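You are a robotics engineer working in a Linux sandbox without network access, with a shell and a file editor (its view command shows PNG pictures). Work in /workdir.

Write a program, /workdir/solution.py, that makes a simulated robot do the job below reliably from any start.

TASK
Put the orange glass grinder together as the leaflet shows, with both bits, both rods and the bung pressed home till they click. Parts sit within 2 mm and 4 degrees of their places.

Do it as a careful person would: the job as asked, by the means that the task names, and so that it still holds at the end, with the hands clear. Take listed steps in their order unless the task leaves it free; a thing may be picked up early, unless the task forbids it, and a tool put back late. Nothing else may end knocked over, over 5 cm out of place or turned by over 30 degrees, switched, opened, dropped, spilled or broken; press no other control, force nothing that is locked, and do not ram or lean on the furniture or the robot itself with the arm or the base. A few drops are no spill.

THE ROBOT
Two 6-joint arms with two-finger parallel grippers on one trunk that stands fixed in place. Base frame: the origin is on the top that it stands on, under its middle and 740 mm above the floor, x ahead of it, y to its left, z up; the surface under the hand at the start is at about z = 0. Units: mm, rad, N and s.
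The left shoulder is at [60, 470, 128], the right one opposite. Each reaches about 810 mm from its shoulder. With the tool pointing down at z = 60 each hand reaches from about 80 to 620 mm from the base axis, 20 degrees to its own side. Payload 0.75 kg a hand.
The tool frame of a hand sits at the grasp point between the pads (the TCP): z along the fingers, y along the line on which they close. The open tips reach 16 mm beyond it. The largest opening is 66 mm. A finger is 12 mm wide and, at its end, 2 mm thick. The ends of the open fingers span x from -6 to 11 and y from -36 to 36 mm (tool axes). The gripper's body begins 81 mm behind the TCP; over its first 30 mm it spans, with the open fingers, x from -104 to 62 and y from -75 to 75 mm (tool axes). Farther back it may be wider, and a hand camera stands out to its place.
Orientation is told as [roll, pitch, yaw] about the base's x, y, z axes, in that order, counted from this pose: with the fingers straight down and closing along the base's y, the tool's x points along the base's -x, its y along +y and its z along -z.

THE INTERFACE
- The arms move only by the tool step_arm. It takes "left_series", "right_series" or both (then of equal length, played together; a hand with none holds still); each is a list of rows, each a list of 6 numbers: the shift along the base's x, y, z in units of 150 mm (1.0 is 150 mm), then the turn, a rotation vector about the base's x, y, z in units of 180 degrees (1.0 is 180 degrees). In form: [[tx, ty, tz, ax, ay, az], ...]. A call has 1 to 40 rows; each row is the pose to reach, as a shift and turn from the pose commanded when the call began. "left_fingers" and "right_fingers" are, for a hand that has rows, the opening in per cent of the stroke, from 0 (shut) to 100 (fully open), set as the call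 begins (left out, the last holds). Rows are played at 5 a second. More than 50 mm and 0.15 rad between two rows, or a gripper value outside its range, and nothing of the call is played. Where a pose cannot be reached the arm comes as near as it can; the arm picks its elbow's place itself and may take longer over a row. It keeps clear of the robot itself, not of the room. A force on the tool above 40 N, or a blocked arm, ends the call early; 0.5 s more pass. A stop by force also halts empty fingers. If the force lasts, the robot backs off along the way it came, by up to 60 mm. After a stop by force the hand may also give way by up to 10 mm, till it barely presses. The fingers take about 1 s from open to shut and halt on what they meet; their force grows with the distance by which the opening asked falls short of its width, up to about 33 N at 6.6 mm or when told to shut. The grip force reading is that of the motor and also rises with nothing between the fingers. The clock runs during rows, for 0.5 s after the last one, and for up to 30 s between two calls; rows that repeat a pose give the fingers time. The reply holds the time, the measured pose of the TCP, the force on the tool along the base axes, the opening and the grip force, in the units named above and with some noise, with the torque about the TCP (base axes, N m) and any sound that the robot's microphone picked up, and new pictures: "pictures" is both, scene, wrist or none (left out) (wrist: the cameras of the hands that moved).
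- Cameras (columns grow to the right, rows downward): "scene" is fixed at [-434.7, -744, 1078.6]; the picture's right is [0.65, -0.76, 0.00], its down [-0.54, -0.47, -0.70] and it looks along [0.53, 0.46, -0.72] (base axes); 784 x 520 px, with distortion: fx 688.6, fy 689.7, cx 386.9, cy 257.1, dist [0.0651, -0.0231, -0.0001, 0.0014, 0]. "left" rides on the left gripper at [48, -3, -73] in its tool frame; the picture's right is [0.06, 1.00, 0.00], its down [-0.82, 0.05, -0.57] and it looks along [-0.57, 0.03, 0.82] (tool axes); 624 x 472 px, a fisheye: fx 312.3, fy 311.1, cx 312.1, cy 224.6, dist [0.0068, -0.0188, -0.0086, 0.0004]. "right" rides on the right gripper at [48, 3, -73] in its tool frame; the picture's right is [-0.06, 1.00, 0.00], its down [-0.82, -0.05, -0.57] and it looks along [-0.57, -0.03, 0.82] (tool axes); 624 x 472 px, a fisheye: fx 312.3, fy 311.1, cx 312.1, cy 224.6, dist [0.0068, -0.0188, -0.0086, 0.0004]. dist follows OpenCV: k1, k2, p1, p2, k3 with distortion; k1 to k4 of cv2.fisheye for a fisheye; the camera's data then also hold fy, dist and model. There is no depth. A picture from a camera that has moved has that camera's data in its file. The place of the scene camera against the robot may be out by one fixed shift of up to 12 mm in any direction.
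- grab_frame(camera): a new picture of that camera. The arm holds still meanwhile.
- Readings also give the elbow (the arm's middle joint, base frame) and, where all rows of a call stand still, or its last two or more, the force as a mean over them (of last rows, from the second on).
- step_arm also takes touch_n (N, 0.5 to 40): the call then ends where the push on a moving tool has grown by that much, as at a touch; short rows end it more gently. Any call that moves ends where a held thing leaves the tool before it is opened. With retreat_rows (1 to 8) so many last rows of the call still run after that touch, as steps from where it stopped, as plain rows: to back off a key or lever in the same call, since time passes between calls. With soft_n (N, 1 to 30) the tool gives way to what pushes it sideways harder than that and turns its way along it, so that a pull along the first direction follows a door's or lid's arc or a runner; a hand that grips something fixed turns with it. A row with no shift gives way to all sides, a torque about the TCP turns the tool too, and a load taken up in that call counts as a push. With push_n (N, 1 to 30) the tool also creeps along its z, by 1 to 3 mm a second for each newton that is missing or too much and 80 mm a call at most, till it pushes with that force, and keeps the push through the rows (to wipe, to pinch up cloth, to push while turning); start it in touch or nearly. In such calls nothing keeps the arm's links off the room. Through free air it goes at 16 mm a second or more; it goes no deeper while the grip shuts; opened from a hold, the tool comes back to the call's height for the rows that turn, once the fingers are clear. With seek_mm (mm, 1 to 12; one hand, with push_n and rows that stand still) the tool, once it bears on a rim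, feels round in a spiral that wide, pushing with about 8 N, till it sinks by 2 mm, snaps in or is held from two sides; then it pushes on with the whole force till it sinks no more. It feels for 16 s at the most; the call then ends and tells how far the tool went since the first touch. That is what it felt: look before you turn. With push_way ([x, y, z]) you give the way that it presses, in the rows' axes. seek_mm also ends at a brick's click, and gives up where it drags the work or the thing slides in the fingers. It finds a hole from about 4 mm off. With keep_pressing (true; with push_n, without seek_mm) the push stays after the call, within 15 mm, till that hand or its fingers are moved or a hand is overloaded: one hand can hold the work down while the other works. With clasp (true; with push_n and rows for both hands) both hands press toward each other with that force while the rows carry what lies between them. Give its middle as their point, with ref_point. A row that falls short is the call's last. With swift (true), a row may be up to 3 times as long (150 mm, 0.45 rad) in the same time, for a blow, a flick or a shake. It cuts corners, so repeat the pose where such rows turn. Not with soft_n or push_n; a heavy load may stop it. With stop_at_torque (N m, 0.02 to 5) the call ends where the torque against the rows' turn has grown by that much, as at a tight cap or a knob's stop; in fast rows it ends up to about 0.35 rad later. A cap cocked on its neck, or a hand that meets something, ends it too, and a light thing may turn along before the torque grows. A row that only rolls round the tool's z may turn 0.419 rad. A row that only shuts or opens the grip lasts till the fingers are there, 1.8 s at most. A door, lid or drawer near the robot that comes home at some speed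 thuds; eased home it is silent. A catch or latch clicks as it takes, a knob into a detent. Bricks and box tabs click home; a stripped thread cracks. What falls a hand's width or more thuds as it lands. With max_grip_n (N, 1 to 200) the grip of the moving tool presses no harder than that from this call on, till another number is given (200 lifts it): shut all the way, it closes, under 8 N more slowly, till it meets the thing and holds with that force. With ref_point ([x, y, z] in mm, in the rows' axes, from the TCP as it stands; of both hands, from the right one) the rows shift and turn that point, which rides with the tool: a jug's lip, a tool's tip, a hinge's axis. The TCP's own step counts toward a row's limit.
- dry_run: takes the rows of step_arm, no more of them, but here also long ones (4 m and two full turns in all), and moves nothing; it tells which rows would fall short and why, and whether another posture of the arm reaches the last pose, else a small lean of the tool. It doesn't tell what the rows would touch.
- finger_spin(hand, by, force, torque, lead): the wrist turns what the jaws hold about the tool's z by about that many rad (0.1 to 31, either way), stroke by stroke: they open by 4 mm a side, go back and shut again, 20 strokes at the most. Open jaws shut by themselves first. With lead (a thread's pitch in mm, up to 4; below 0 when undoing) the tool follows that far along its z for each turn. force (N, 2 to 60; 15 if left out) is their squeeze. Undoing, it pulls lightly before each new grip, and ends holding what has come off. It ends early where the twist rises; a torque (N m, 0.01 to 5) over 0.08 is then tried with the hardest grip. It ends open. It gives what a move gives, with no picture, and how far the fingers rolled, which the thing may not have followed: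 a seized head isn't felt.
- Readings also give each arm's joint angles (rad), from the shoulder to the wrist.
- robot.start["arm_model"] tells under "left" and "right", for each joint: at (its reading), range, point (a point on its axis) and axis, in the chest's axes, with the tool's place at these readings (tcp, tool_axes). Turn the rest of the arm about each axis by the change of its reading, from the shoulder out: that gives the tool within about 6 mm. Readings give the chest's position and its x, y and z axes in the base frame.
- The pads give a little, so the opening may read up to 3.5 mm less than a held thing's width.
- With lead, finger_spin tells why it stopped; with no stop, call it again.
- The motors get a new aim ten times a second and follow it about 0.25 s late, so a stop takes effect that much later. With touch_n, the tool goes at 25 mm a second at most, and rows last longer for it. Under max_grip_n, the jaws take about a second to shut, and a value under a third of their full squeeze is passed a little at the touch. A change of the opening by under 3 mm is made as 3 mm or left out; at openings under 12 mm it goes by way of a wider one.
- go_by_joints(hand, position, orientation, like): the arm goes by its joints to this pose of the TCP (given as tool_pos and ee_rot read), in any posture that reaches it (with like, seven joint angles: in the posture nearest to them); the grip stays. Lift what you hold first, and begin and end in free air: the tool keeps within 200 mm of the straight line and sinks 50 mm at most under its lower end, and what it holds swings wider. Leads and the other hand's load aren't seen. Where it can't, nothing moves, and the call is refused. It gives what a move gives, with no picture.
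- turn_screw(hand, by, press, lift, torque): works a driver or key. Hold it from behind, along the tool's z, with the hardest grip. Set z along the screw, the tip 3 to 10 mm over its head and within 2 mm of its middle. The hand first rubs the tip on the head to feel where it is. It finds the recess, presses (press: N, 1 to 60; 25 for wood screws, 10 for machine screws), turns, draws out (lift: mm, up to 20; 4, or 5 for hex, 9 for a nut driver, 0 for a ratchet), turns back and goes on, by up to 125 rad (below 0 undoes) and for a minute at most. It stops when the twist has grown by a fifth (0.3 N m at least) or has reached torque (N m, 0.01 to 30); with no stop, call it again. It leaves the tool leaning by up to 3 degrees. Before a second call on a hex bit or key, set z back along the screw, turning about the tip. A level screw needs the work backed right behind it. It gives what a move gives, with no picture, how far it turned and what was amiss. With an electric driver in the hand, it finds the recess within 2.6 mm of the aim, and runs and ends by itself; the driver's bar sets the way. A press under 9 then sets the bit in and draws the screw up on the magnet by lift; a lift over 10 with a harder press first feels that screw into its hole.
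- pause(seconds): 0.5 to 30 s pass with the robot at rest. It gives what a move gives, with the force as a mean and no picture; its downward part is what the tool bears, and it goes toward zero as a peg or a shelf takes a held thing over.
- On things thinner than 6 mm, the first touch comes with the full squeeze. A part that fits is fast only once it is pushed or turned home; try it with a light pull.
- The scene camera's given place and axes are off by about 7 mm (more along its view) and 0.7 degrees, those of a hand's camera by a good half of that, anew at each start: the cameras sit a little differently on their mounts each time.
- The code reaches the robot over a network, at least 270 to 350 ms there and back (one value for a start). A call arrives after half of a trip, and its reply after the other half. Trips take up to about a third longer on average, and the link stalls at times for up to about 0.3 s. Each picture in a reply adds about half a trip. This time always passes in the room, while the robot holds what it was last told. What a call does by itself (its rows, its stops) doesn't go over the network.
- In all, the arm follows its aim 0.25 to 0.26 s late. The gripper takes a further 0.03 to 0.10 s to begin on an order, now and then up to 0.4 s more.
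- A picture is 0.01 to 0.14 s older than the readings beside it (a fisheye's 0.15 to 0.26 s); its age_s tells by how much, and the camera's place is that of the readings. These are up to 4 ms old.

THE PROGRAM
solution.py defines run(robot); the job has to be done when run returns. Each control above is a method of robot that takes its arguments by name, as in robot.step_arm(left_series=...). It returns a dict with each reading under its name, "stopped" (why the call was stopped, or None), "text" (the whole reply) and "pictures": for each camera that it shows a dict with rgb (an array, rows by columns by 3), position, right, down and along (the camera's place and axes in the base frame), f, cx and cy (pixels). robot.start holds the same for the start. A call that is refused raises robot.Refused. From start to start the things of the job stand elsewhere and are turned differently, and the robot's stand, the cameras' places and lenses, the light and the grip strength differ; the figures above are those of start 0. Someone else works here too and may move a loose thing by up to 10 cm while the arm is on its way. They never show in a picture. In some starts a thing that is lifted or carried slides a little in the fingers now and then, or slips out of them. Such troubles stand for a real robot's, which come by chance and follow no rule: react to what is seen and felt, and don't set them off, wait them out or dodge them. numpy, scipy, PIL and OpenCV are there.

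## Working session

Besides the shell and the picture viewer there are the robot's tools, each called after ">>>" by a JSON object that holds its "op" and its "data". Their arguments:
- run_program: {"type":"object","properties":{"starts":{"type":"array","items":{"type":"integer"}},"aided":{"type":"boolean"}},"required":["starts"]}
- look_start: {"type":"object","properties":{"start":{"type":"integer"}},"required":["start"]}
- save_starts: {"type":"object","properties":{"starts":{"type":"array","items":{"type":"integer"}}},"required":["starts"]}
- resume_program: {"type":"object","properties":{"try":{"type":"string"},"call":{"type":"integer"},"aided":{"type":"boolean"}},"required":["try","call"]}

Start 0 reads:
clock: 0.0
left_tool_pos: [348.4, 66.3, 248.0]
left_ee_rot: [0.01, 0.007, -0.002]
left_force: [0.2, 0.3, -0.6]
left_moment: [0.05, -0.01, 0.03]
left_grip_width: 66.1
left_finger_force: 0.0
left_joint angles: [0.951, 0.595, 0.0, 0.62, 0.0, 1.941, 0.948]
left_elbow: [186.0, 292.9, 342.9]
right_tool_pos: [388.2, -287.7, 249.8]
right_ee_rot: [-0.002, 0.009, 0.002]
right_force: [0.0, -0.1, 0.0]
right_moment: [0.01, 0.0, 0.0]
right_grip_width: 66.1
right_finger_force: 0.1
right_joint angles: [0.506, 0.063, 0.0, 1.421, 0.003, 1.667, 0.503]
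right_elbow: [128.9, -431.9, 423.9]
chest position: [0.2, -0.1, 128.1]
chest axes: [[1.0, -0.0002, 0.0], [0.0002, 1.0, 0.0], [0.0, 0.0, 1.0]]
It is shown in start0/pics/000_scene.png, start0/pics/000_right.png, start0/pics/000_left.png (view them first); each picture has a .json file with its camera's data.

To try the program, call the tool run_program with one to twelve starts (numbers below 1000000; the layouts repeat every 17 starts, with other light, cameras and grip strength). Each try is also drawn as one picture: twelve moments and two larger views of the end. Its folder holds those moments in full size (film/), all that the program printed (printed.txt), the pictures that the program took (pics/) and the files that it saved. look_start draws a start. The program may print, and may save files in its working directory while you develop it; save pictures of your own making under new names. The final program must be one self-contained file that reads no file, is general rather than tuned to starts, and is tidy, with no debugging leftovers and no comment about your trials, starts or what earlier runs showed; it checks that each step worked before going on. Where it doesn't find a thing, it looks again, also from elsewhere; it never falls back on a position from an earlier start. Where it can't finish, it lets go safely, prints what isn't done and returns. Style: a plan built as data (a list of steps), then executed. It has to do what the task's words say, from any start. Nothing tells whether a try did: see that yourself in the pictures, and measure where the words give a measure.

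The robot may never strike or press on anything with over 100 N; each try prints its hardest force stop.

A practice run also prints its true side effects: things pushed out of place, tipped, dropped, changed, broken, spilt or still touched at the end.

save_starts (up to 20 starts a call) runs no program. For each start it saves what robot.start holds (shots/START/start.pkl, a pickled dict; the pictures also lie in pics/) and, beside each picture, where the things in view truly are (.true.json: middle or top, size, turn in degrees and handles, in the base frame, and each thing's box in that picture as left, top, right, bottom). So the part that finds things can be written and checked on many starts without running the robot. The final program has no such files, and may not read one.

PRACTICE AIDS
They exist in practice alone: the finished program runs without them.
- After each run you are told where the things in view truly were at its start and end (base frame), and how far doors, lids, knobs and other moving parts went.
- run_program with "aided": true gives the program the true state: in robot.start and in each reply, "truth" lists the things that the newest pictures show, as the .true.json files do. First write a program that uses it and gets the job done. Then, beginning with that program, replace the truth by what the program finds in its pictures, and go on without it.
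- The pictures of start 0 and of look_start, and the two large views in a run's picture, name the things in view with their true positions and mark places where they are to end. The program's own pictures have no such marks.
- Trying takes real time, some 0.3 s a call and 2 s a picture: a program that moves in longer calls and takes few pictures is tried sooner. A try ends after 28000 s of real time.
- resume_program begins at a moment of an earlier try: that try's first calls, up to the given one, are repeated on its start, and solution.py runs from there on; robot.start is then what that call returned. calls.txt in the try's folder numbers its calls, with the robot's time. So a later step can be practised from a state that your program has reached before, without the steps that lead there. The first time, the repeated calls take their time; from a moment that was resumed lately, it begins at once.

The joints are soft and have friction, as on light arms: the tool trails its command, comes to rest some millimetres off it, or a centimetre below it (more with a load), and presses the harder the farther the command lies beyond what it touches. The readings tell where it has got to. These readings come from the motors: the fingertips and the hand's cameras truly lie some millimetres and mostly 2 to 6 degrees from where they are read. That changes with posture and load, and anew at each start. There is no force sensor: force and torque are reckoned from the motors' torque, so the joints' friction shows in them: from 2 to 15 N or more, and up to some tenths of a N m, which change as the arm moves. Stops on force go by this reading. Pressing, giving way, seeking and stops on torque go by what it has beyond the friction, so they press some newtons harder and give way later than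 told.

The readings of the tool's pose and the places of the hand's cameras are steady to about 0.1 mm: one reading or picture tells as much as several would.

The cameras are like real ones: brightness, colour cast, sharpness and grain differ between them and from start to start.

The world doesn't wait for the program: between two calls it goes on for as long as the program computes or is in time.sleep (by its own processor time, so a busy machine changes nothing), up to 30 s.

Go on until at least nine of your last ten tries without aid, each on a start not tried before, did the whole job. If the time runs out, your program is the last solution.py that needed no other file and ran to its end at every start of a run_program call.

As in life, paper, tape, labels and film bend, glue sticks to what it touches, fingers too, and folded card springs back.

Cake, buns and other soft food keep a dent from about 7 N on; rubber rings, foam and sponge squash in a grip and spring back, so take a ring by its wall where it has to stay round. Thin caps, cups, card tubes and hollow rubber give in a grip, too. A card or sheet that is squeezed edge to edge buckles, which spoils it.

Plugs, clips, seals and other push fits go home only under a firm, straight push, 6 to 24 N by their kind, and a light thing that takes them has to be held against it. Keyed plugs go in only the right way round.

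```bash
cd /workdir; ls -laR . | head -50; cat start0/pics/*.json; nproc; free -g; python3 -c "import cv2, numpy, scipy; print(cv2.__version__, numpy.__version__, scipy.__version__)"; pip list 2>/dev/null
```

```text
.:
total 16
drwxr-xr-x  4 agent agent 4096 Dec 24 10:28 .
drwxr-xr-x 22 root  root  4096 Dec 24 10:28 ..
drwxr-xr-x  2 agent agent 4096 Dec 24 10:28 pics
drwxr-xr-x  3 agent agent 4096 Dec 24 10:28 start0

./pics:
total 8
drwxr-xr-x 2 agent agent 4096 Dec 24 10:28 .
drwxr-xr-x 4 agent agent 4096 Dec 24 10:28 ..

./start0:
total 12
drwxr-xr-x 3 agent agent 4096 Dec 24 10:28 .
drwxr-xr-x 4 agent agent 4096 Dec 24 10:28 ..
drwxr-xr-x 2 agent agent 4096 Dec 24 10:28 pics

./start0/pics:
total 1384
drwxr-xr-x 2 agent agent   4096 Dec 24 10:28 .
drwxr-xr-x 3 agent agent   4096 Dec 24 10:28 ..
-rw-r--r-- 1 agent agent    268 Jan  1  1970 000_left.json
-rw-r--r-- 1 agent agent 363020 Jan  1  1970 000_left.png
-rw-r--r-- 1 agent agent    273 Jan  1  1970 000_right.json
-rw-r--r-- 1 agent agent 441428 Jan  1  1970 000_right.png
-rw-r--r-- 1 agent agent    277 Jan  1  1970 000_scene.json
-rw-r--r-- 1 agent agent 589371 Jan  1  1970 000_scene.png
{"position": [301.4, 63.8, 321.7], "right": [-0.058, 0.9983, 0.0123], "down": [0.821, 0.0407, 0.5694], "along": [0.5679, 0.0431, -0.822], "f": 312.3, "cx": 312.1, "cy": 224.6, "fy": 311.1, "dist": [0.0068, -0.0188, -0.0086, 0.0004], "model": "fisheye", "age_s": 0.223}{"position": [340.9, -285.5, 323.6], "right": [0.0577, 0.9983, -0.0009], "down": [0.8224, -0.047, 0.567], "along": [0.5661, -0.0334, -0.8237], "f": 312.3, "cx": 312.1, "cy": 224.6, "fy": 311.1, "dist": [0.0068, -0.0188, -0.0086, 0.0004], "model": "fisheye", "age_s": 0.253}{"position": [-434.7, -744.0, 1078.6], "right": [0.6532, -0.7572, 0.0], "down": [-0.5428, -0.4683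, -0.6972], "along": [0.5279, 0.4554, -0.7169], "f": 688.6, "cx": 386.9, "cy": 257.1, "fy": 689.7, "dist": [0.0651, -0.0231, -0.0001, 0.0014, 0], "model": "radial", "age_s": 0.079}2
               total        used        free      shared  buff/cache   available
Mem:               3           0           3           0           0           3
Swap:              0           0           0
4.12.0 2.3.5 1.16.1
```

View /workdir/start0/pics/000_scene.png

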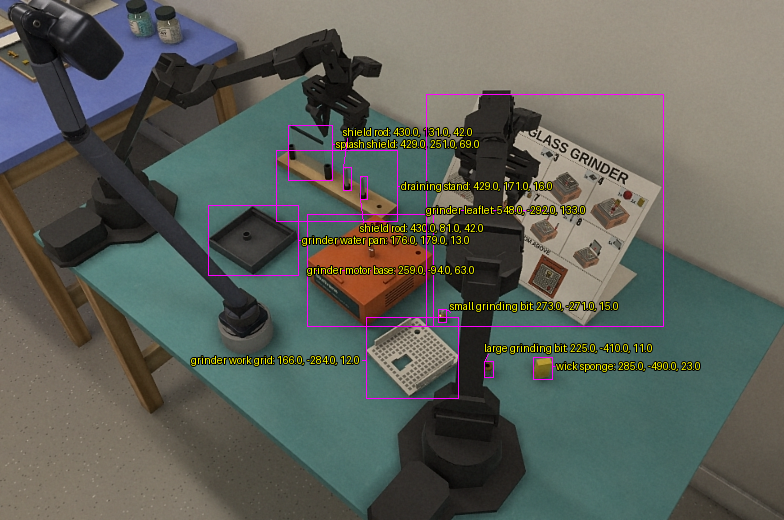

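View /workdir/start0/pics/000_right.png

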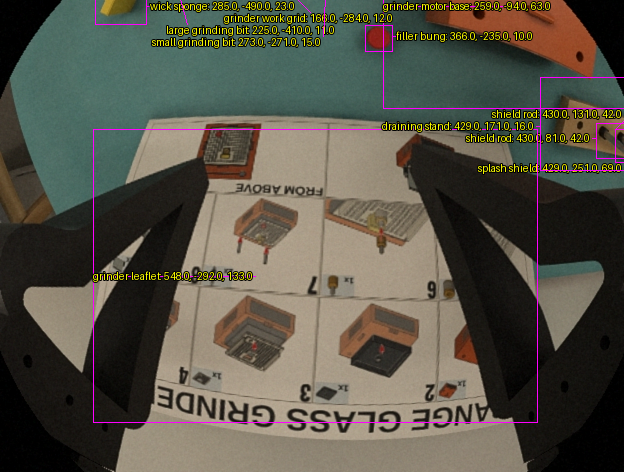

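View /workdir/start0/pics/000_left.png

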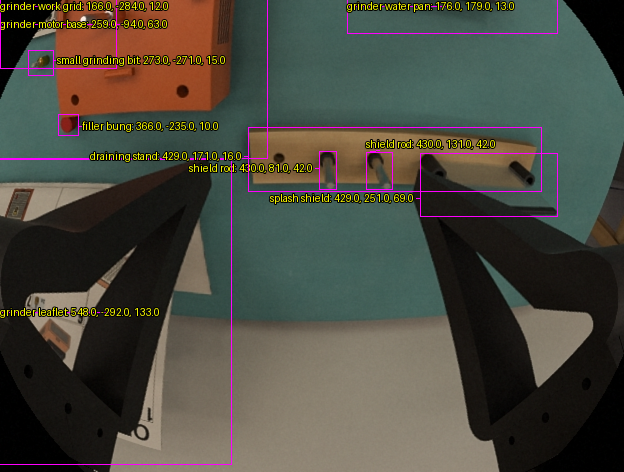

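>>> {"op": "save_starts", "data": {"starts": [0,1,2,3,4,5,6,7,8,9,10,11,12,13,14,15,16]}}

```text
shots/0: start.pkl, pics/000_scene.true.json, pics/000_right.true.json, pics/000_left.true.json
shots/1: start.pkl, pics/000_scene.true.json, pics/000_right.true.json, pics/000_left.true.json
shots/2: start.pkl, pics/000_scene.true.json, pics/000_right.true.json, pics/000_left.true.json
shots/3: start.pkl, pics/000_scene.true.json, pics/000_right.true.json, pics/000_left.true.json
shots/4: start.pkl, pics/000_scene.true.json, pics/000_right.true.json, pics/000_left.true.json
shots/5: start.pkl, pics/000_scene.true.json, pics/000_right.true.json, pics/000_left.true.json
shots/6: start.pkl, pics/000_scene.true.json, pics/000_right.true.json, pics/000_left.true.json
shots/7: start.pkl, pics/000_scene.true.json, pics/000_right.true.json, pics/000_left.true.json
shots/8: start.pkl, pics/000_scene.true.json, pics/000_right.true.json, pics/000_left.true.json
shots/9: start.pkl, pics/000_scene.true.json, pics/000_right.true.json, pics/000_left.true.json
shots/10: start.pkl, pics/000_scene.true.json, pics/000_right.true.json, pics/000_left.true.json
shots/11: start.pkl, pics/000_scene.true.json, pics/000_right.true.json, pics/000_left.true.json
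shots/12: start.pkl, pics/000_scene.true.json, pics/000_right.true.json, pics/000_left.true.json
shots/13: start.pkl, pics/000_scene.true.json, pics/000_right.true.json, pics/000_left.true.json
shots/14: start.pkl, pics/000_scene.true.json, pics/000_right.true.json, pics/000_left.true.json
shots/15: start.pkl, pics/000_scene.true.json, pics/000_right.true.json, pics/000_left.true.json
shots/16: start.pkl, pics/000_scene.true.json, pics/000_right.true.json, pics/000_left.true.json
```

>>> {"op": "look_start", "data": {"start": 1}}

```text
clock: 0.0
left_tool_pos: [329.1, 130.9, 249.6]
left_ee_rot: [0.009, 0.009, -0.004]
left_force: [-0.3, -0.5, 0.5]
left_moment: [-0.01, 0.02, -0.01]
left_grip_width: 66.0
left_finger_force: 0.0
left_joint angles: [0.899, 0.278, 0.0, 1.129, 0.002, 1.747, 0.895]
left_elbow: [147.0, 361.1, 400.0]
right_tool_pos: [336.1, -111.2, 250.2]
right_ee_rot: [-0.009, 0.005, 0.002]
right_force: [0.7, 1.3, 0.4]
right_moment: [0.0, -0.01, -0.02]
right_grip_width: 66.0
right_finger_force: 0.1
right_joint angles: [0.915, 0.36, 0.0, 1.002, 0.0, 1.791, 0.913]
right_elbow: [158.0, -342.0, 387.8]
chest position: [0.2, 0.1, 128.1]
chest axes: [[1.0, -0.0002, 0.0], [0.0002, 1.0, 0.0], [0.0, 0.0, 1.0]]
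pictures: runs/002_start1/pics/000_scene.png, runs/002_start1/pics/000_right.png, runs/002_start1/pics/000_left.png
```

```bash
cd /workdir; ls -R shots/0 runs; cat shots/0/pics/000_scene.true.json; echo; python3 -c "
import pickle
s=pickle.load(open('shots/0/start.pkl','rb'))
for k,v in s.items():
    if k=='pictures':
        for c,p in v.items():
            print(c,{a:(b if a!='rgb' else b.shape) for a,b in p.items()})
    else: print(k,repr(v))
"
```

```text
runs:
002_start1

runs/002_start1:
pics

runs/002_start1/pics:
000_left.json
000_left.png
000_right.json
000_right.png
000_scene.json
000_scene.png

shots/0:
pics
start.pkl

shots/0/pics:
000_left.json
000_left.png
000_left.true.json
000_right.json
000_right.png
000_right.true.json
000_scene.json
000_scene.png
000_scene.true.json
{"time_s": 0.0, "things": [{"name": "grinder motor base", "centre": [259.0, -94.0, 63.0], "size": [170.0, 190.0, 126.0], "yaw": -96.0, "tilt": 0, "foot_top_z": [0.0, 126.0], "box": [307, 214, 433, 326]}, {"name": "grinder water pan", "centre": [176.0, 179.0, 13.0], "size": [136.0, 136.0, 26.0], "yaw": 2.0, "tilt": 0, "foot_top_z": [0.0, 26.0], "box": [208, 205, 298, 275]}, {"name": "grinder work grid", "centre": [166.0, -284.0, 12.0], "size": [129.0, 129.0, 23.0], "yaw": 79.0, "tilt": 0, "foot_top_z": [0.0, 23.0], "box": [366, 317, 458, 398]}, {"name": "wick sponge", "centre": [285.0, -490.0, 23.0], "size": [26.0, 13.0, 46.0], "yaw": 141.0, "tilt": 0, "foot_top_z": [0.0, 46.0], "box": [533, 357, 552, 379]}, {"name": "splash shield", "centre": [429.0, 251.0, 69.0], "size": [138.0, 18.0, 102.0], "yaw": -90.0, "tilt": 0, "foot_top_z": [18.0, 120.0], "box": [288, 125, 332, 180]}, {"name": "large grinding bit", "centre": [225.0, -410.0, 11.0], "size": [19.0, 19.0, 22.0], "yaw": 141.0, "tilt":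 0, "foot_top_z": [0.0, 22.0], "box": [484, 361, 493, 377]}, {"name": "small grinding bit", "centre": [273.0, -271.0, 15.0], "size": [14.0, 14.0, 29.0], "yaw": -64.0, "tilt": 0, "foot_top_z": [0.0, 29.0], "box": [438, 309, 446, 322]}, {"name": "filler bung", "centre": [366.0, -235.0, 10.0], "size": [22.0, 22.0, 19.0], "yaw": -137.0, "tilt": 0, "foot_top_z": [0.0, 19.0]}, {"name": "shield rod", "centre": [430.0, 131.0, 42.0], "size": [16.0, 16.0, 75.0], "yaw": -90.0, "tilt": 0, "foot_top_z": [4.0, 79.0], "box": [343, 167, 351, 190]}, {"name": "shield rod", "centre": [430.0, 81.0, 42.0], "size": [16.0, 16.0, 75.0], "yaw": -90.0, "tilt": 0, "foot_top_z": [4.0, 79.0], "box": [360, 176, 367, 199]}, {"name": "grinder leaflet", "centre": [548.0, -292.0, 133.0], "size": [420.0, 193.0, 265.0], "yaw": -95.0, "tilt": 0, "foot_top_z": [0.0, 265.0], "box": [426, 94, 663, 326]}, {"name": "draining stand", "centre": [429.0, 171.0, 16.0], "size": [340.0, 60.0, 32.0], "yaw": -90.0, "tilt": 0, "foot_top_z": [0.0, 32.0], "box": [276, 150, 397, 221]}]}
stopped None
text 'clock: 0.0\nleft_tool_pos: [348.4, 66.3, 248.0]\nleft_ee_rot: [0.01, 0.007, -0.002]\nleft_force: [0.2, 0.3, -0.6]\nleft_moment: [0.05, -0.01, 0.03]\nleft_grip_width: 66.1\nleft_finger_force: 0.0\nleft_joint angles: [0.951, 0.595, 0.0, 0.62, 0.0, 1.941, 0.948]\nleft_elbow: [186.0, 292.9, 342.9]\nright_tool_pos: [388.2, -287.7, 249.8]\nright_ee_rot: [-0.002, 0.009, 0.002]\nright_force: [0.0, -0.1, 0.0]\nright_moment: [0.01, 0.0, 0.0]\nright_grip_width: 66.1\nright_finger_force: 0.1\nright_joint angles: [0.506, 0.063, 0.0, 1.421, 0.003, 1.667, 0.503]\nright_elbow: [128.9, -431.9, 423.9]\nchest position: [0.2, -0.1, 128.1]\nchest axes: [[1.0, -0.0002, 0.0], [0.0002, 1.0, 0.0], [0.0, 0.0, 1.0]]'
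clock 0.0
left_tool_pos [348.4, 66.3, 248.0]
left_ee_rot [0.01, 0.007, -0.002]
left_force [0.2, 0.3, -0.6]
left_moment [0.05, -0.01, 0.03]
left_grip_width 66.1
left_finger_force 0.0
left_joint angles [0.951, 0.595, 0.0, 0.62, 0.0, 1.941, 0.948]
left_elbow [186.0, 292.9, 342.9]
right_tool_pos [388.2, -287.7, 249.8]
right_ee_rot [-0.002, 0.009, 0.002]
right_force [0.0, -0.1, 0.0]
right_moment [0.01, 0.0, 0.0]
right_grip_width 66.1
right_finger_force 0.1
right_joint angles [0.506, 0.063, 0.0, 1.421, 0.003, 1.667, 0.503]
right_elbow [128.9, -431.9, 423.9]
chest position [0.2, -0.1, 128.1]
chest axes [[1.0, -0.0002, 0.0], [0.0002, 1.0, 0.0], [0.0, 0.0, 1.0]]
scene {'position': array([-434.7, -744. , 1078.6]), 'right': array([ 0.6532, -0.7572,  0.    ]), 'down': array([-0.5428, -0.4683, -0.6972]), 'along': array([ 0.5279,  0.4554, -0.7169]), 'f': 688.6, 'cx': 386.9, 'cy': 257.1, 'fy': 689.7, 'dist': array([ 0.0651, -0.0231, -0.0001,  0.0014,  0.    ]), 'model': 'radial', 'age_s': 0.079, 'rgb': (520, 784, 3)}
right {'position': array([ 340.9, -285.5,  323.6]), 'right': array([ 5.770e-02,  9.983e-01, -9.000e-04]), 'down': array([ 0.8224, -0.047 ,  0.567 ]), 'along': array([ 0.5661, -0.0334, -0.8237]), 'f': 312.3, 'cx': 312.1, 'cy': 224.6, 'fy': 311.1, 'dist': array([ 0.0068, -0.0188, -0.0086,  0.0004]), 'model': 'fisheye', 'age_s': 0.253, 'rgb': (472, 624, 3)}
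left {'position': array([301.4,  63.8, 321.7]), 'right': array([-0.058 ,  0.9983,  0.0123]), 'down': array([0.821 , 0.0407, 0.5694]), 'along': array([ 0.5679,  0.0431, -0.822 ]), 'f': 312.3, 'cx': 312.1, 'cy': 224.6, 'fy': 311.1, 'dist': array([ 0.0068, -0.0188, -0.0086,  0.0004]), 'model': 'fisheye', 'age_s': 0.223, 'rgb': (472, 624, 3)}
arm_model {'left': {'at': [0.95051, 0.59446, 0.0, 0.62029, 0.00035, 1.94046, 0.94824], 'range': [[-3.05433, 3.05433], [-1.81514, 1.22173], [0.0, 0.0], [0.03491, 3.10669], [-3.05433, 3.05433], [-1.8326, 2.19911], [-3.05433, 3.05433]], 'point': [[60.0, 470.0, -48.0], [60.0, 470.0, 0.0], [60.0, 470.0, 0.0], [186.4, 293.1, 215.2], [295.3, 140.6, 284.9], [349.8, 64.3, 319.8], [349.0, 65.5, 215.0]], 'axis': [[0.0, 0.0, -1.0], [0.8137, 0.5813, 0.0], [0.0, 0.0, 0.0], [0.8137, 0.5813, 0.0], [-0.5449, 0.7627, -0.3485], [0.8138, 0.5812, -0.0004], [0.0082, -0.0109, 0.9999]], 'slides': [False, False, False, False, False, False, False], 'tcp': [348.3, 66.5, 120.0], 'tool_axes': [[-1.0, 0.0015, 0.0074], [0.0016, 0.9999, 0.0108], [-0.0074, 0.0109, -0.9999]]}, 'right': {'at': [0.50545, 0.06318, 0.0, 1.42105, 0.00349, 1.66696, 0.50283], 'range': [[-3.05433, 3.05433], [-1.81514, 1.22173], [0.0, 0.0], [0.03491, 3.10669], [-3.05433, 3.05433], [-1.8326, 2.19911], [-3.05433, 3.05433]], 'point': [[60.0, -470.0, -48.0], [60.0, -470.0, 0.0], [60.0, -470.0, 0.0], [128.6, -432.0, 295.7], [302.9, -335.6, 312.9], [390.1, -287.3, 321.6], [389.0, -287.5, 216.8]], 'axis': [[0.0, 0.0, 1.0], [-0.4842, 0.875, 0.0], [0.0, 0.0, 0.0], [-0.4842, 0.875, 0.0], [0.8717, 0.4824, 0.0864], [-0.4845, 0.8748, 0.0035], [-0.0102, -0.0016, -0.9999]], 'slides': [False, False, False, False, False, False, False], 'tcp': [388.1, -287.6, 121.8], 'tool_axes': [[-1.0, -0.0021, 0.0094], [-0.0021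, 1.0, -0.0016], [-0.0094, -0.0016, -1.0]]}}
```

View /workdir/runs/002_start1/pics/000_scene.png

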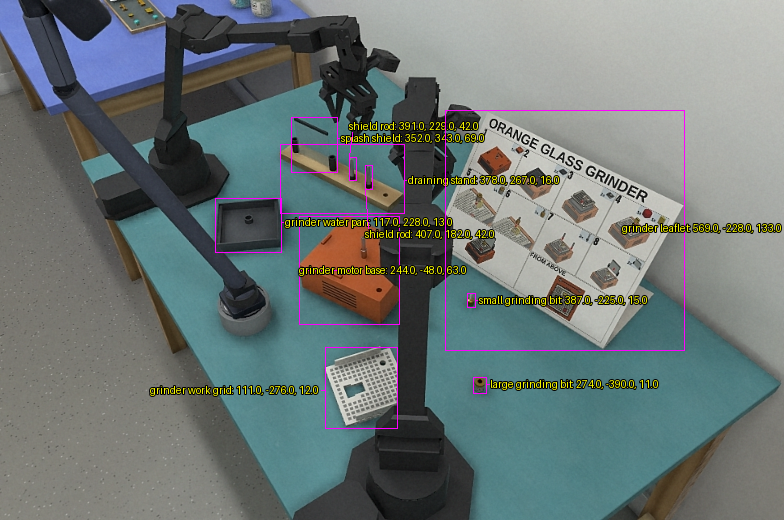

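```bash
cd /workdir; mkdir -p tmp; python3 -c "
import cv2, numpy as np, json
for k in range(3):
    ims=[cv2.imread(f'shots/{i}/pics/000_scene.png') for i in range(k*6,min(17,k*6+6))]
    while len(ims)<6: ims.append(ims[0]*0)
    cv2.imwrite(f'tmp/m{k}.png',np.vstack([np.hstack(ims[0:2]),np.hstack(ims[2:4]),np.hstack(ims[4:6])]))
for i in range(17):
    d={}
    for c in ['scene','left','right']:
        for t in json.load(open(f'shots/{i}/pics/000_{c}.true.json'))['things']:
            d[(t['name'],tuple(t['centre']))]=t
    print(i)
    for (n,c),t in sorted(d.items()): print('   ',n,c,t['size'],t['yaw'],t['tilt'])
" > tmp/truth.txt; head -30 tmp/truth.txt; for n in base pan grid sponge shield large small bung leaflet stand; do echo; grep -E "(motor|water|work|wick|splash|filler|grinder|draining| ) $n|$n grinding" tmp/truth.txt | awk '{$1=$1;print}' | sed 's/\.0//g; s/^[a-z ]*//' | tr '\n' ';' ; done
```

```text
0
    draining stand (429.0, 171.0, 16.0) [340.0, 60.0, 32.0] -90.0 0
    filler bung (366.0, -235.0, 10.0) [22.0, 22.0, 19.0] -137.0 0
    grinder leaflet (548.0, -292.0, 133.0) [420.0, 193.0, 265.0] -95.0 0
    grinder motor base (259.0, -94.0, 63.0) [170.0, 190.0, 126.0] -96.0 0
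    grinder water pan (176.0, 179.0, 13.0) [136.0, 136.0, 26.0] 2.0 0
    grinder work grid (166.0, -284.0, 12.0) [129.0, 129.0, 23.0] 79.0 0
    large grinding bit (225.0, -410.0, 11.0) [19.0, 19.0, 22.0] 141.0 0
    shield rod (430.0, 81.0, 42.0) [16.0, 16.0, 75.0] -90.0 0
    shield rod (430.0, 131.0, 42.0) [16.0, 16.0, 75.0] -90.0 0
    small grinding bit (273.0, -271.0, 15.0) [14.0, 14.0, 29.0] -64.0 0
    splash shield (429.0, 251.0, 69.0) [138.0, 18.0, 102.0] -90.0 0
    wick sponge (285.0, -490.0, 23.0) [26.0, 13.0, 46.0] 141.0 0
1
    draining stand (378.0, 267.0, 16.0) [340.0, 60.0, 32.0] -71.0 0
    filler bung (397.0, -46.0, 10.0) [22.0, 22.0, 19.0] 143.0 0
    grinder leaflet (569.0, -228.0, 133.0) [420.0, 193.0, 265.0] -78.0 0
    grinder motor base (244.0, -48.0, 63.0) [170.0, 190.0, 126.0] -155.0 0
    grinder water pan (117.0, 228.0, 13.0) [136.0, 136.0, 26.0] -27.0 0
    grinder work grid (111.0, -276.0, 12.0) [129.0, 129.0, 23.0] 76.0 0
    large grinding bit (274.0, -390.0, 11.0) [19.0, 19.0, 22.0] -95.0 0
    shield rod (391.0, 229.0, 42.0) [16.0, 16.0, 75.0] -71.0 0
    shield rod (407.0, 182.0, 42.0) [16.0, 16.0, 75.0] -71.0 0
    small grinding bit (387.0, -225.0, 15.0) [14.0, 14.0, 29.0] -29.0 0
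    splash shield (352.0, 343.0, 69.0) [138.0, 18.0, 102.0] -71.0 0
    wick sponge (277.0, -201.0, 23.0) [26.0, 13.0, 46.0] 143.0 0
2
    draining stand (352.0, 240.0, 16.0) [340.0, 60.0, 32.0] -84.0 0
    filler bung (99.0, 83.0, 10.0) [22.0, 22.0, 19.0] 7.0 0
    grinder leaflet (550.0, -119.0, 133.0) [420.0, 193.0, 265.0] -93.0 0

(259, -94, 63) [170, 190, 126] -96 0;(244, -48, 63) [170, 190, 126] -155 0;(194, -37, 63) [170, 190, 126] -91 0;(171, -6, 63) [170, 190, 126] 173 0;(315, -50, 63) [170, 190, 126] -90 0;(191, -59, 63) [170, 190, 126] -79 0;(252, -98, 63) [170, 190, 126] -6 0;(291, -43, 63) [170, 190, 126] -95 0;(398, 32, 63) [170, 190, 126] 98 0;(343, -50, 63) [170, 190, 126] -83 0;(260, -42, 63) [170, 190, 126] -20 0;(230, 59, 63) [170, 190, 126] 155 0;(173, 2, 63) [170, 190, 126] -91 0;(177, 54, 63) [170, 190, 126] -85 0;(282, 36, 63) [170, 190, 126] -100 0;(206, 21, 63) [170, 190, 126] -169 0;(210, -46, 63) [170, 190, 126] -86 0;
(176, 179, 13) [136, 136, 26] 2 0;(117, 228, 13) [136, 136, 26] -27 0;(144, 277, 13) [136, 136, 26] -91 0;(208, 193, 13) [136, 136, 26] 90 0;(148, 245, 13) [136, 136, 26] 124 0;(137, 271, 13) [136, 136, 26] -174 0;(157, 198, 13) [136, 136, 26] -95 0;(170, 274, 13) [136, 136, 26] -129 0;(126, 191, 13) [136, 136, 26] -42 0;(229, 180, 13) [136, 136, 26] -39 0;(160, 191, 13) [136, 136, 26] 35 0;(237, 284, 13) [136, 136, 26] -175 0;(88, 250, 13) [136, 136, 26] 98 0;(-28, 287, 13) [136, 136, 26] -95 0;(99, 258, 13) [136, 136, 26] 132 0;(194, 285, 13) [136, 136, 26] -14 0;(68, 167, 13) [136, 136, 26] 51 0;
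(166, -284, 12) [129, 129, 23] 79 0;(111, -276, 12) [129, 129, 23] 76 0;(139, -283, 12) [129, 129, 23] -20 0;(258, -251, 12) [129, 129, 23] -114 0;(56, -153, 12) [129, 129, 23] 39 0;(199, -271, 12) [129, 129, 23] -76 0;(323, -408, 12) [129, 129, 23] -128 0;(199, -241, 12) [129, 129, 23] -43 0;(247, -233, 12) [129, 129, 23] 176 0;(281, -254, 12) [129, 129, 23] -76 0;(214, -266, 12) [129, 129, 23] 16 0;(80, -262, 12) [129, 129, 23] 60 0;(225, -198, 12) [129, 129, 23] -45 0;(226, -200, 12) [129, 129, 23] -133 0;(255, -193, 12) [129, 129, 23] -78 0;(292, -180, 12) [129, 129, 23] 92 0;(361, -231, 12) [129, 129, 23] 97 0;
(285, -490, 23) [26, 13, 46] 141 0;(277, -201, 23) [26, 13, 46] 143 0;(283, -161, 23) [26, 13, 46] -172 0;(63, -240, 23) [26, 13, 46] -165 0;(305, -191, 23) [26, 13, 46] -154 0;(350, -232, 23) [26, 13, 46] 84 0;(382, -87, 23) [26, 13, 46] -9 0;(263, -438, 23) [26, 13, 46] -38 0;(408, -338, 23) [26, 13, 46] -93 0;(472, -182, 23) [26, 13, 46] 41 0;(70, -316, 23) [26, 13, 46] -84 0;(484, -18, 23) [26, 13, 46] -121 0;(38, -117, 23) [26, 13, 46] 122 0;(48, -170, 23) [26, 13, 46] -157 0;(420, -314, 23) [26, 13, 46] -176 0;(235, -320, 23) [26, 13, 46] 25 0;(171, -342, 23) [26, 13, 46] 57 0;
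(430, 81, 42) [16, 16, 75] -90 0;(430, 131, 42) [16, 16, 75] -90 0;(429, 251, 69) [138, 18, 102] -90 0;(391, 229, 42) [16, 16, 75] -71 0;(407, 182, 42) [16, 16, 75] -71 0;(352, 343, 69) [138, 18, 102] -71 0;(356, 200, 42) [16, 16, 75] -84 0;(361, 150, 42) [16, 16, 75] -84 0;(343, 319, 69) [138, 18, 102] -84 0;(389, 147, 42) [16, 16, 75] -91 0;(389, 197, 42) [16, 16, 75] -91 0;(390, 317, 69) [138, 18, 102] -91 0;(529, 195, 42) [16, 16, 75] -75 0;(541, 146, 42) [16, 16, 75] -75 0;(499, 311, 69) [138, 18, 102] -75 0;(324, 185, 42) [16, 16, 75] -109 0;(341, 233, 42) [16, 16, 75] -109 0;(381, 346, 69) [138, 18, 102] -109 0;(324, 224, 42) [16, 16, 75] -88 0;(326, 174, 42) [16, 16, 75] -88 0;(319, 344, 69) [138, 18, 102] -88 0;(450, 210, 42) [16, 16, 75] -81 0;(457, 161, 42) [16, 16, 75] -81 0;(432, 329, 69) [138, 18, 102] -81 0;(459, 332, 42) [16, 16, 75] -86 0;(463, 282, 42) [16, 16, 75] -86 0;(451, 451, 69) [138, 18, 102] -86 0;(426, 182, 42) [16, 16, 75] -92 0;(428, 232, 42) [16, 16, 75] -92 0;(432, 352, 69) [138, 18, 102] -92 0;(364, 182, 42) [16, 16, 75] -100 0;(372, 232, 42) [16, 16, 75] -100 0;(394, 350, 69) [138, 18, 102] -100 0;(469, 321, 42) [16, 16, 75] -70 0;(486, 274, 42) [16, 16, 75] -70 0;(427, 433, 69) [138, 18, 102] -70 0;(325, 45, 42) [16, 16, 75] -95 0;(329, 95, 42) [16, 16, 75] -95 0;(339, 214, 69) [138, 18, 102] -95 0;(291, 339, 42) [16, 16, 75] -87 0;(294, 289, 42) [16, 16, 75] -87 0;(285, 459, 69) [138, 18, 102] -87 0;(345, 238, 42) [16, 16, 75] -92 0;(347, 288, 42) [16, 16, 75] -92 0;(351, 408, 69) [138, 18, 102] -92 0;(393, 201, 42) [16, 16, 75] -89 0;(395, 151, 42) [16, 16, 75] -89 0;(391, 321, 69) [138, 18, 102] -89 0;(327, 219, 42) [16, 16, 75] -83 0;(333, 169, 42) [16, 16, 75] -83 0;(311, 338, 69) [138, 18, 102] -83 0;
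(225, -410, 11) [19, 19, 22] 141 0;(274, -390, 11) [19, 19, 22] -95 0;(381, -130, 11) [19, 19, 22] -25 0;(206, -418, 11) [19, 19, 22] 91 0;(437, -308, 11) [19, 19, 22] 71 0;(174, -392, 11) [19, 19, 22] -74 0;(151, -267, 11) [19, 19, 22] 116 0;(158, -92, 11) [19, 19, 22] -19 0;(226, -361, 11) [19, 19, 22] -9 0;(304, -456, 11) [19, 19, 22] 119 0;(407, -297, 11) [19, 19, 22] 97 0;(70, -274, 11) [19, 19, 22] 7 0;(269, -374, 11) [19, 19, 22] 51 0;(42, -126, 11) [19, 19, 22] -40 0;(407, -142, 11) [19, 19, 22] 40 0;(116, -202, 11) [19, 19, 22] 89 0;
(273, -271, 15) [14, 14, 29] -64 0;(387, -225, 15) [14, 14, 29] -29 0;(313, -421, 15) [14, 14, 29] 36 0;(135, -176, 15) [14, 14, 29] 34 0;(234, -249, 15) [14, 14, 29] -123 0;(321, -285, 15) [14, 14, 29] 98 0;(395, -205, 15) [14, 14, 29] -44 0;(218, -418, 15) [14, 14, 29] -119 0;(264, -84, 15) [14, 14, 29] 25 0;(119, -243, 15) [14, 14, 29] -85 0;(359, -269, 15) [14, 14, 29] 83 0;(126, -129, 15) [14, 14, 29] 147 0;(384, -351, 15) [14, 14, 29] -146 0;(-7, -254, 15) [14, 14, 29] 35 0;(336, -371, 15) [14, 14, 29] -47 0;(311, -295, 15) [14, 14, 29] 125 0;(112, -329, 15) [14, 14, 29] 137 0;
(366, -235, 10) [22, 22, 19] -137 0;(397, -46, 10) [22, 22, 19] 143 0;(99, 83, 10) [22, 22, 19] 7 0;(436, 185, 11) [22, 22, 19] 87 90;(229, 74, 10) [22, 22, 19] -65 0;(123, 90, 10) [22, 22, 19] -45 0;(401, -34, 10) [22, 22, 19] 37 0;(458, 41, 10) [22, 22, 19] 0 0;(262, 1, 10) [22, 22, 19] -127 0;(368, 389, 10) [22, 22, 19] -51 0;(469, 298, 10) [22, 22, 19] 17 0;(407, -68, 10) [22, 22, 19] -130 0;(235, 355, 10) [22, 22, 19] 10 0;(218, 232, 10) [22, 22, 19] 175 0;(429, 410, 10) [22, 22, 19] 86 0;(356, 128, 10) [22, 22, 19] 138 45;(394, 41, 10) [22, 22, 19] 101 0;
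(548, -292, 133) [420, 193, 265] -95 0;(569, -228, 133) [420, 193, 265] -78 0;(550, -119, 133) [420, 193, 265] -93 0;(519, -232, 133) [420, 193, 265] -91 0;(597, -214, 133) [420, 193, 265] -93 0;(517, -269, 133) [420, 193, 265] -97 0;(565, -228, 133) [420, 193, 265] -101 0;(611, -89, 133) [420, 193, 265] -90 0;(652, 22, 133) [420, 193, 265] -87 0;(654, -215, 133) [420, 193, 265] -90 0;(608, -200, 133) [420, 193, 265] -83 0;(537, -109, 133) [420, 193, 265] -96 0;(558, -28, 133) [420, 193, 265] -88 0;(552, -31, 133) [420, 193, 265] -86 0;(547, -155, 133) [420, 193, 265] -89 0;
(429, 171, 16) [340, 60, 32] -90 0;(378, 267, 16) [340, 60, 32] -71 0;(352, 240, 16) [340, 60, 32] -84 0;(389, 237, 16) [340, 60, 32] -91 0;(519, 233, 16) [340, 60, 32] -75 0;(354, 270, 16) [340, 60, 32] -109 0;(322, 264, 16) [340, 60, 32] -88 0;(444, 250, 16) [340, 60, 32] -81 0;(457, 372, 16) [340, 60, 32] -86 0;(429, 272, 16) [340, 60, 32] -92 0;(380, 271, 16) [340, 60, 32] -100 0;(455, 358, 16) [340, 60, 32] -70 0;(332, 135, 16) [340, 60, 32] -95 0;(289, 379, 16) [340, 60, 32] -87 0;(348, 328, 16) [340, 60, 32] -92 0;(393, 241, 16) [340, 60, 32] -89 0;(322, 258, 16) [340, 60, 32] -83 0;
```

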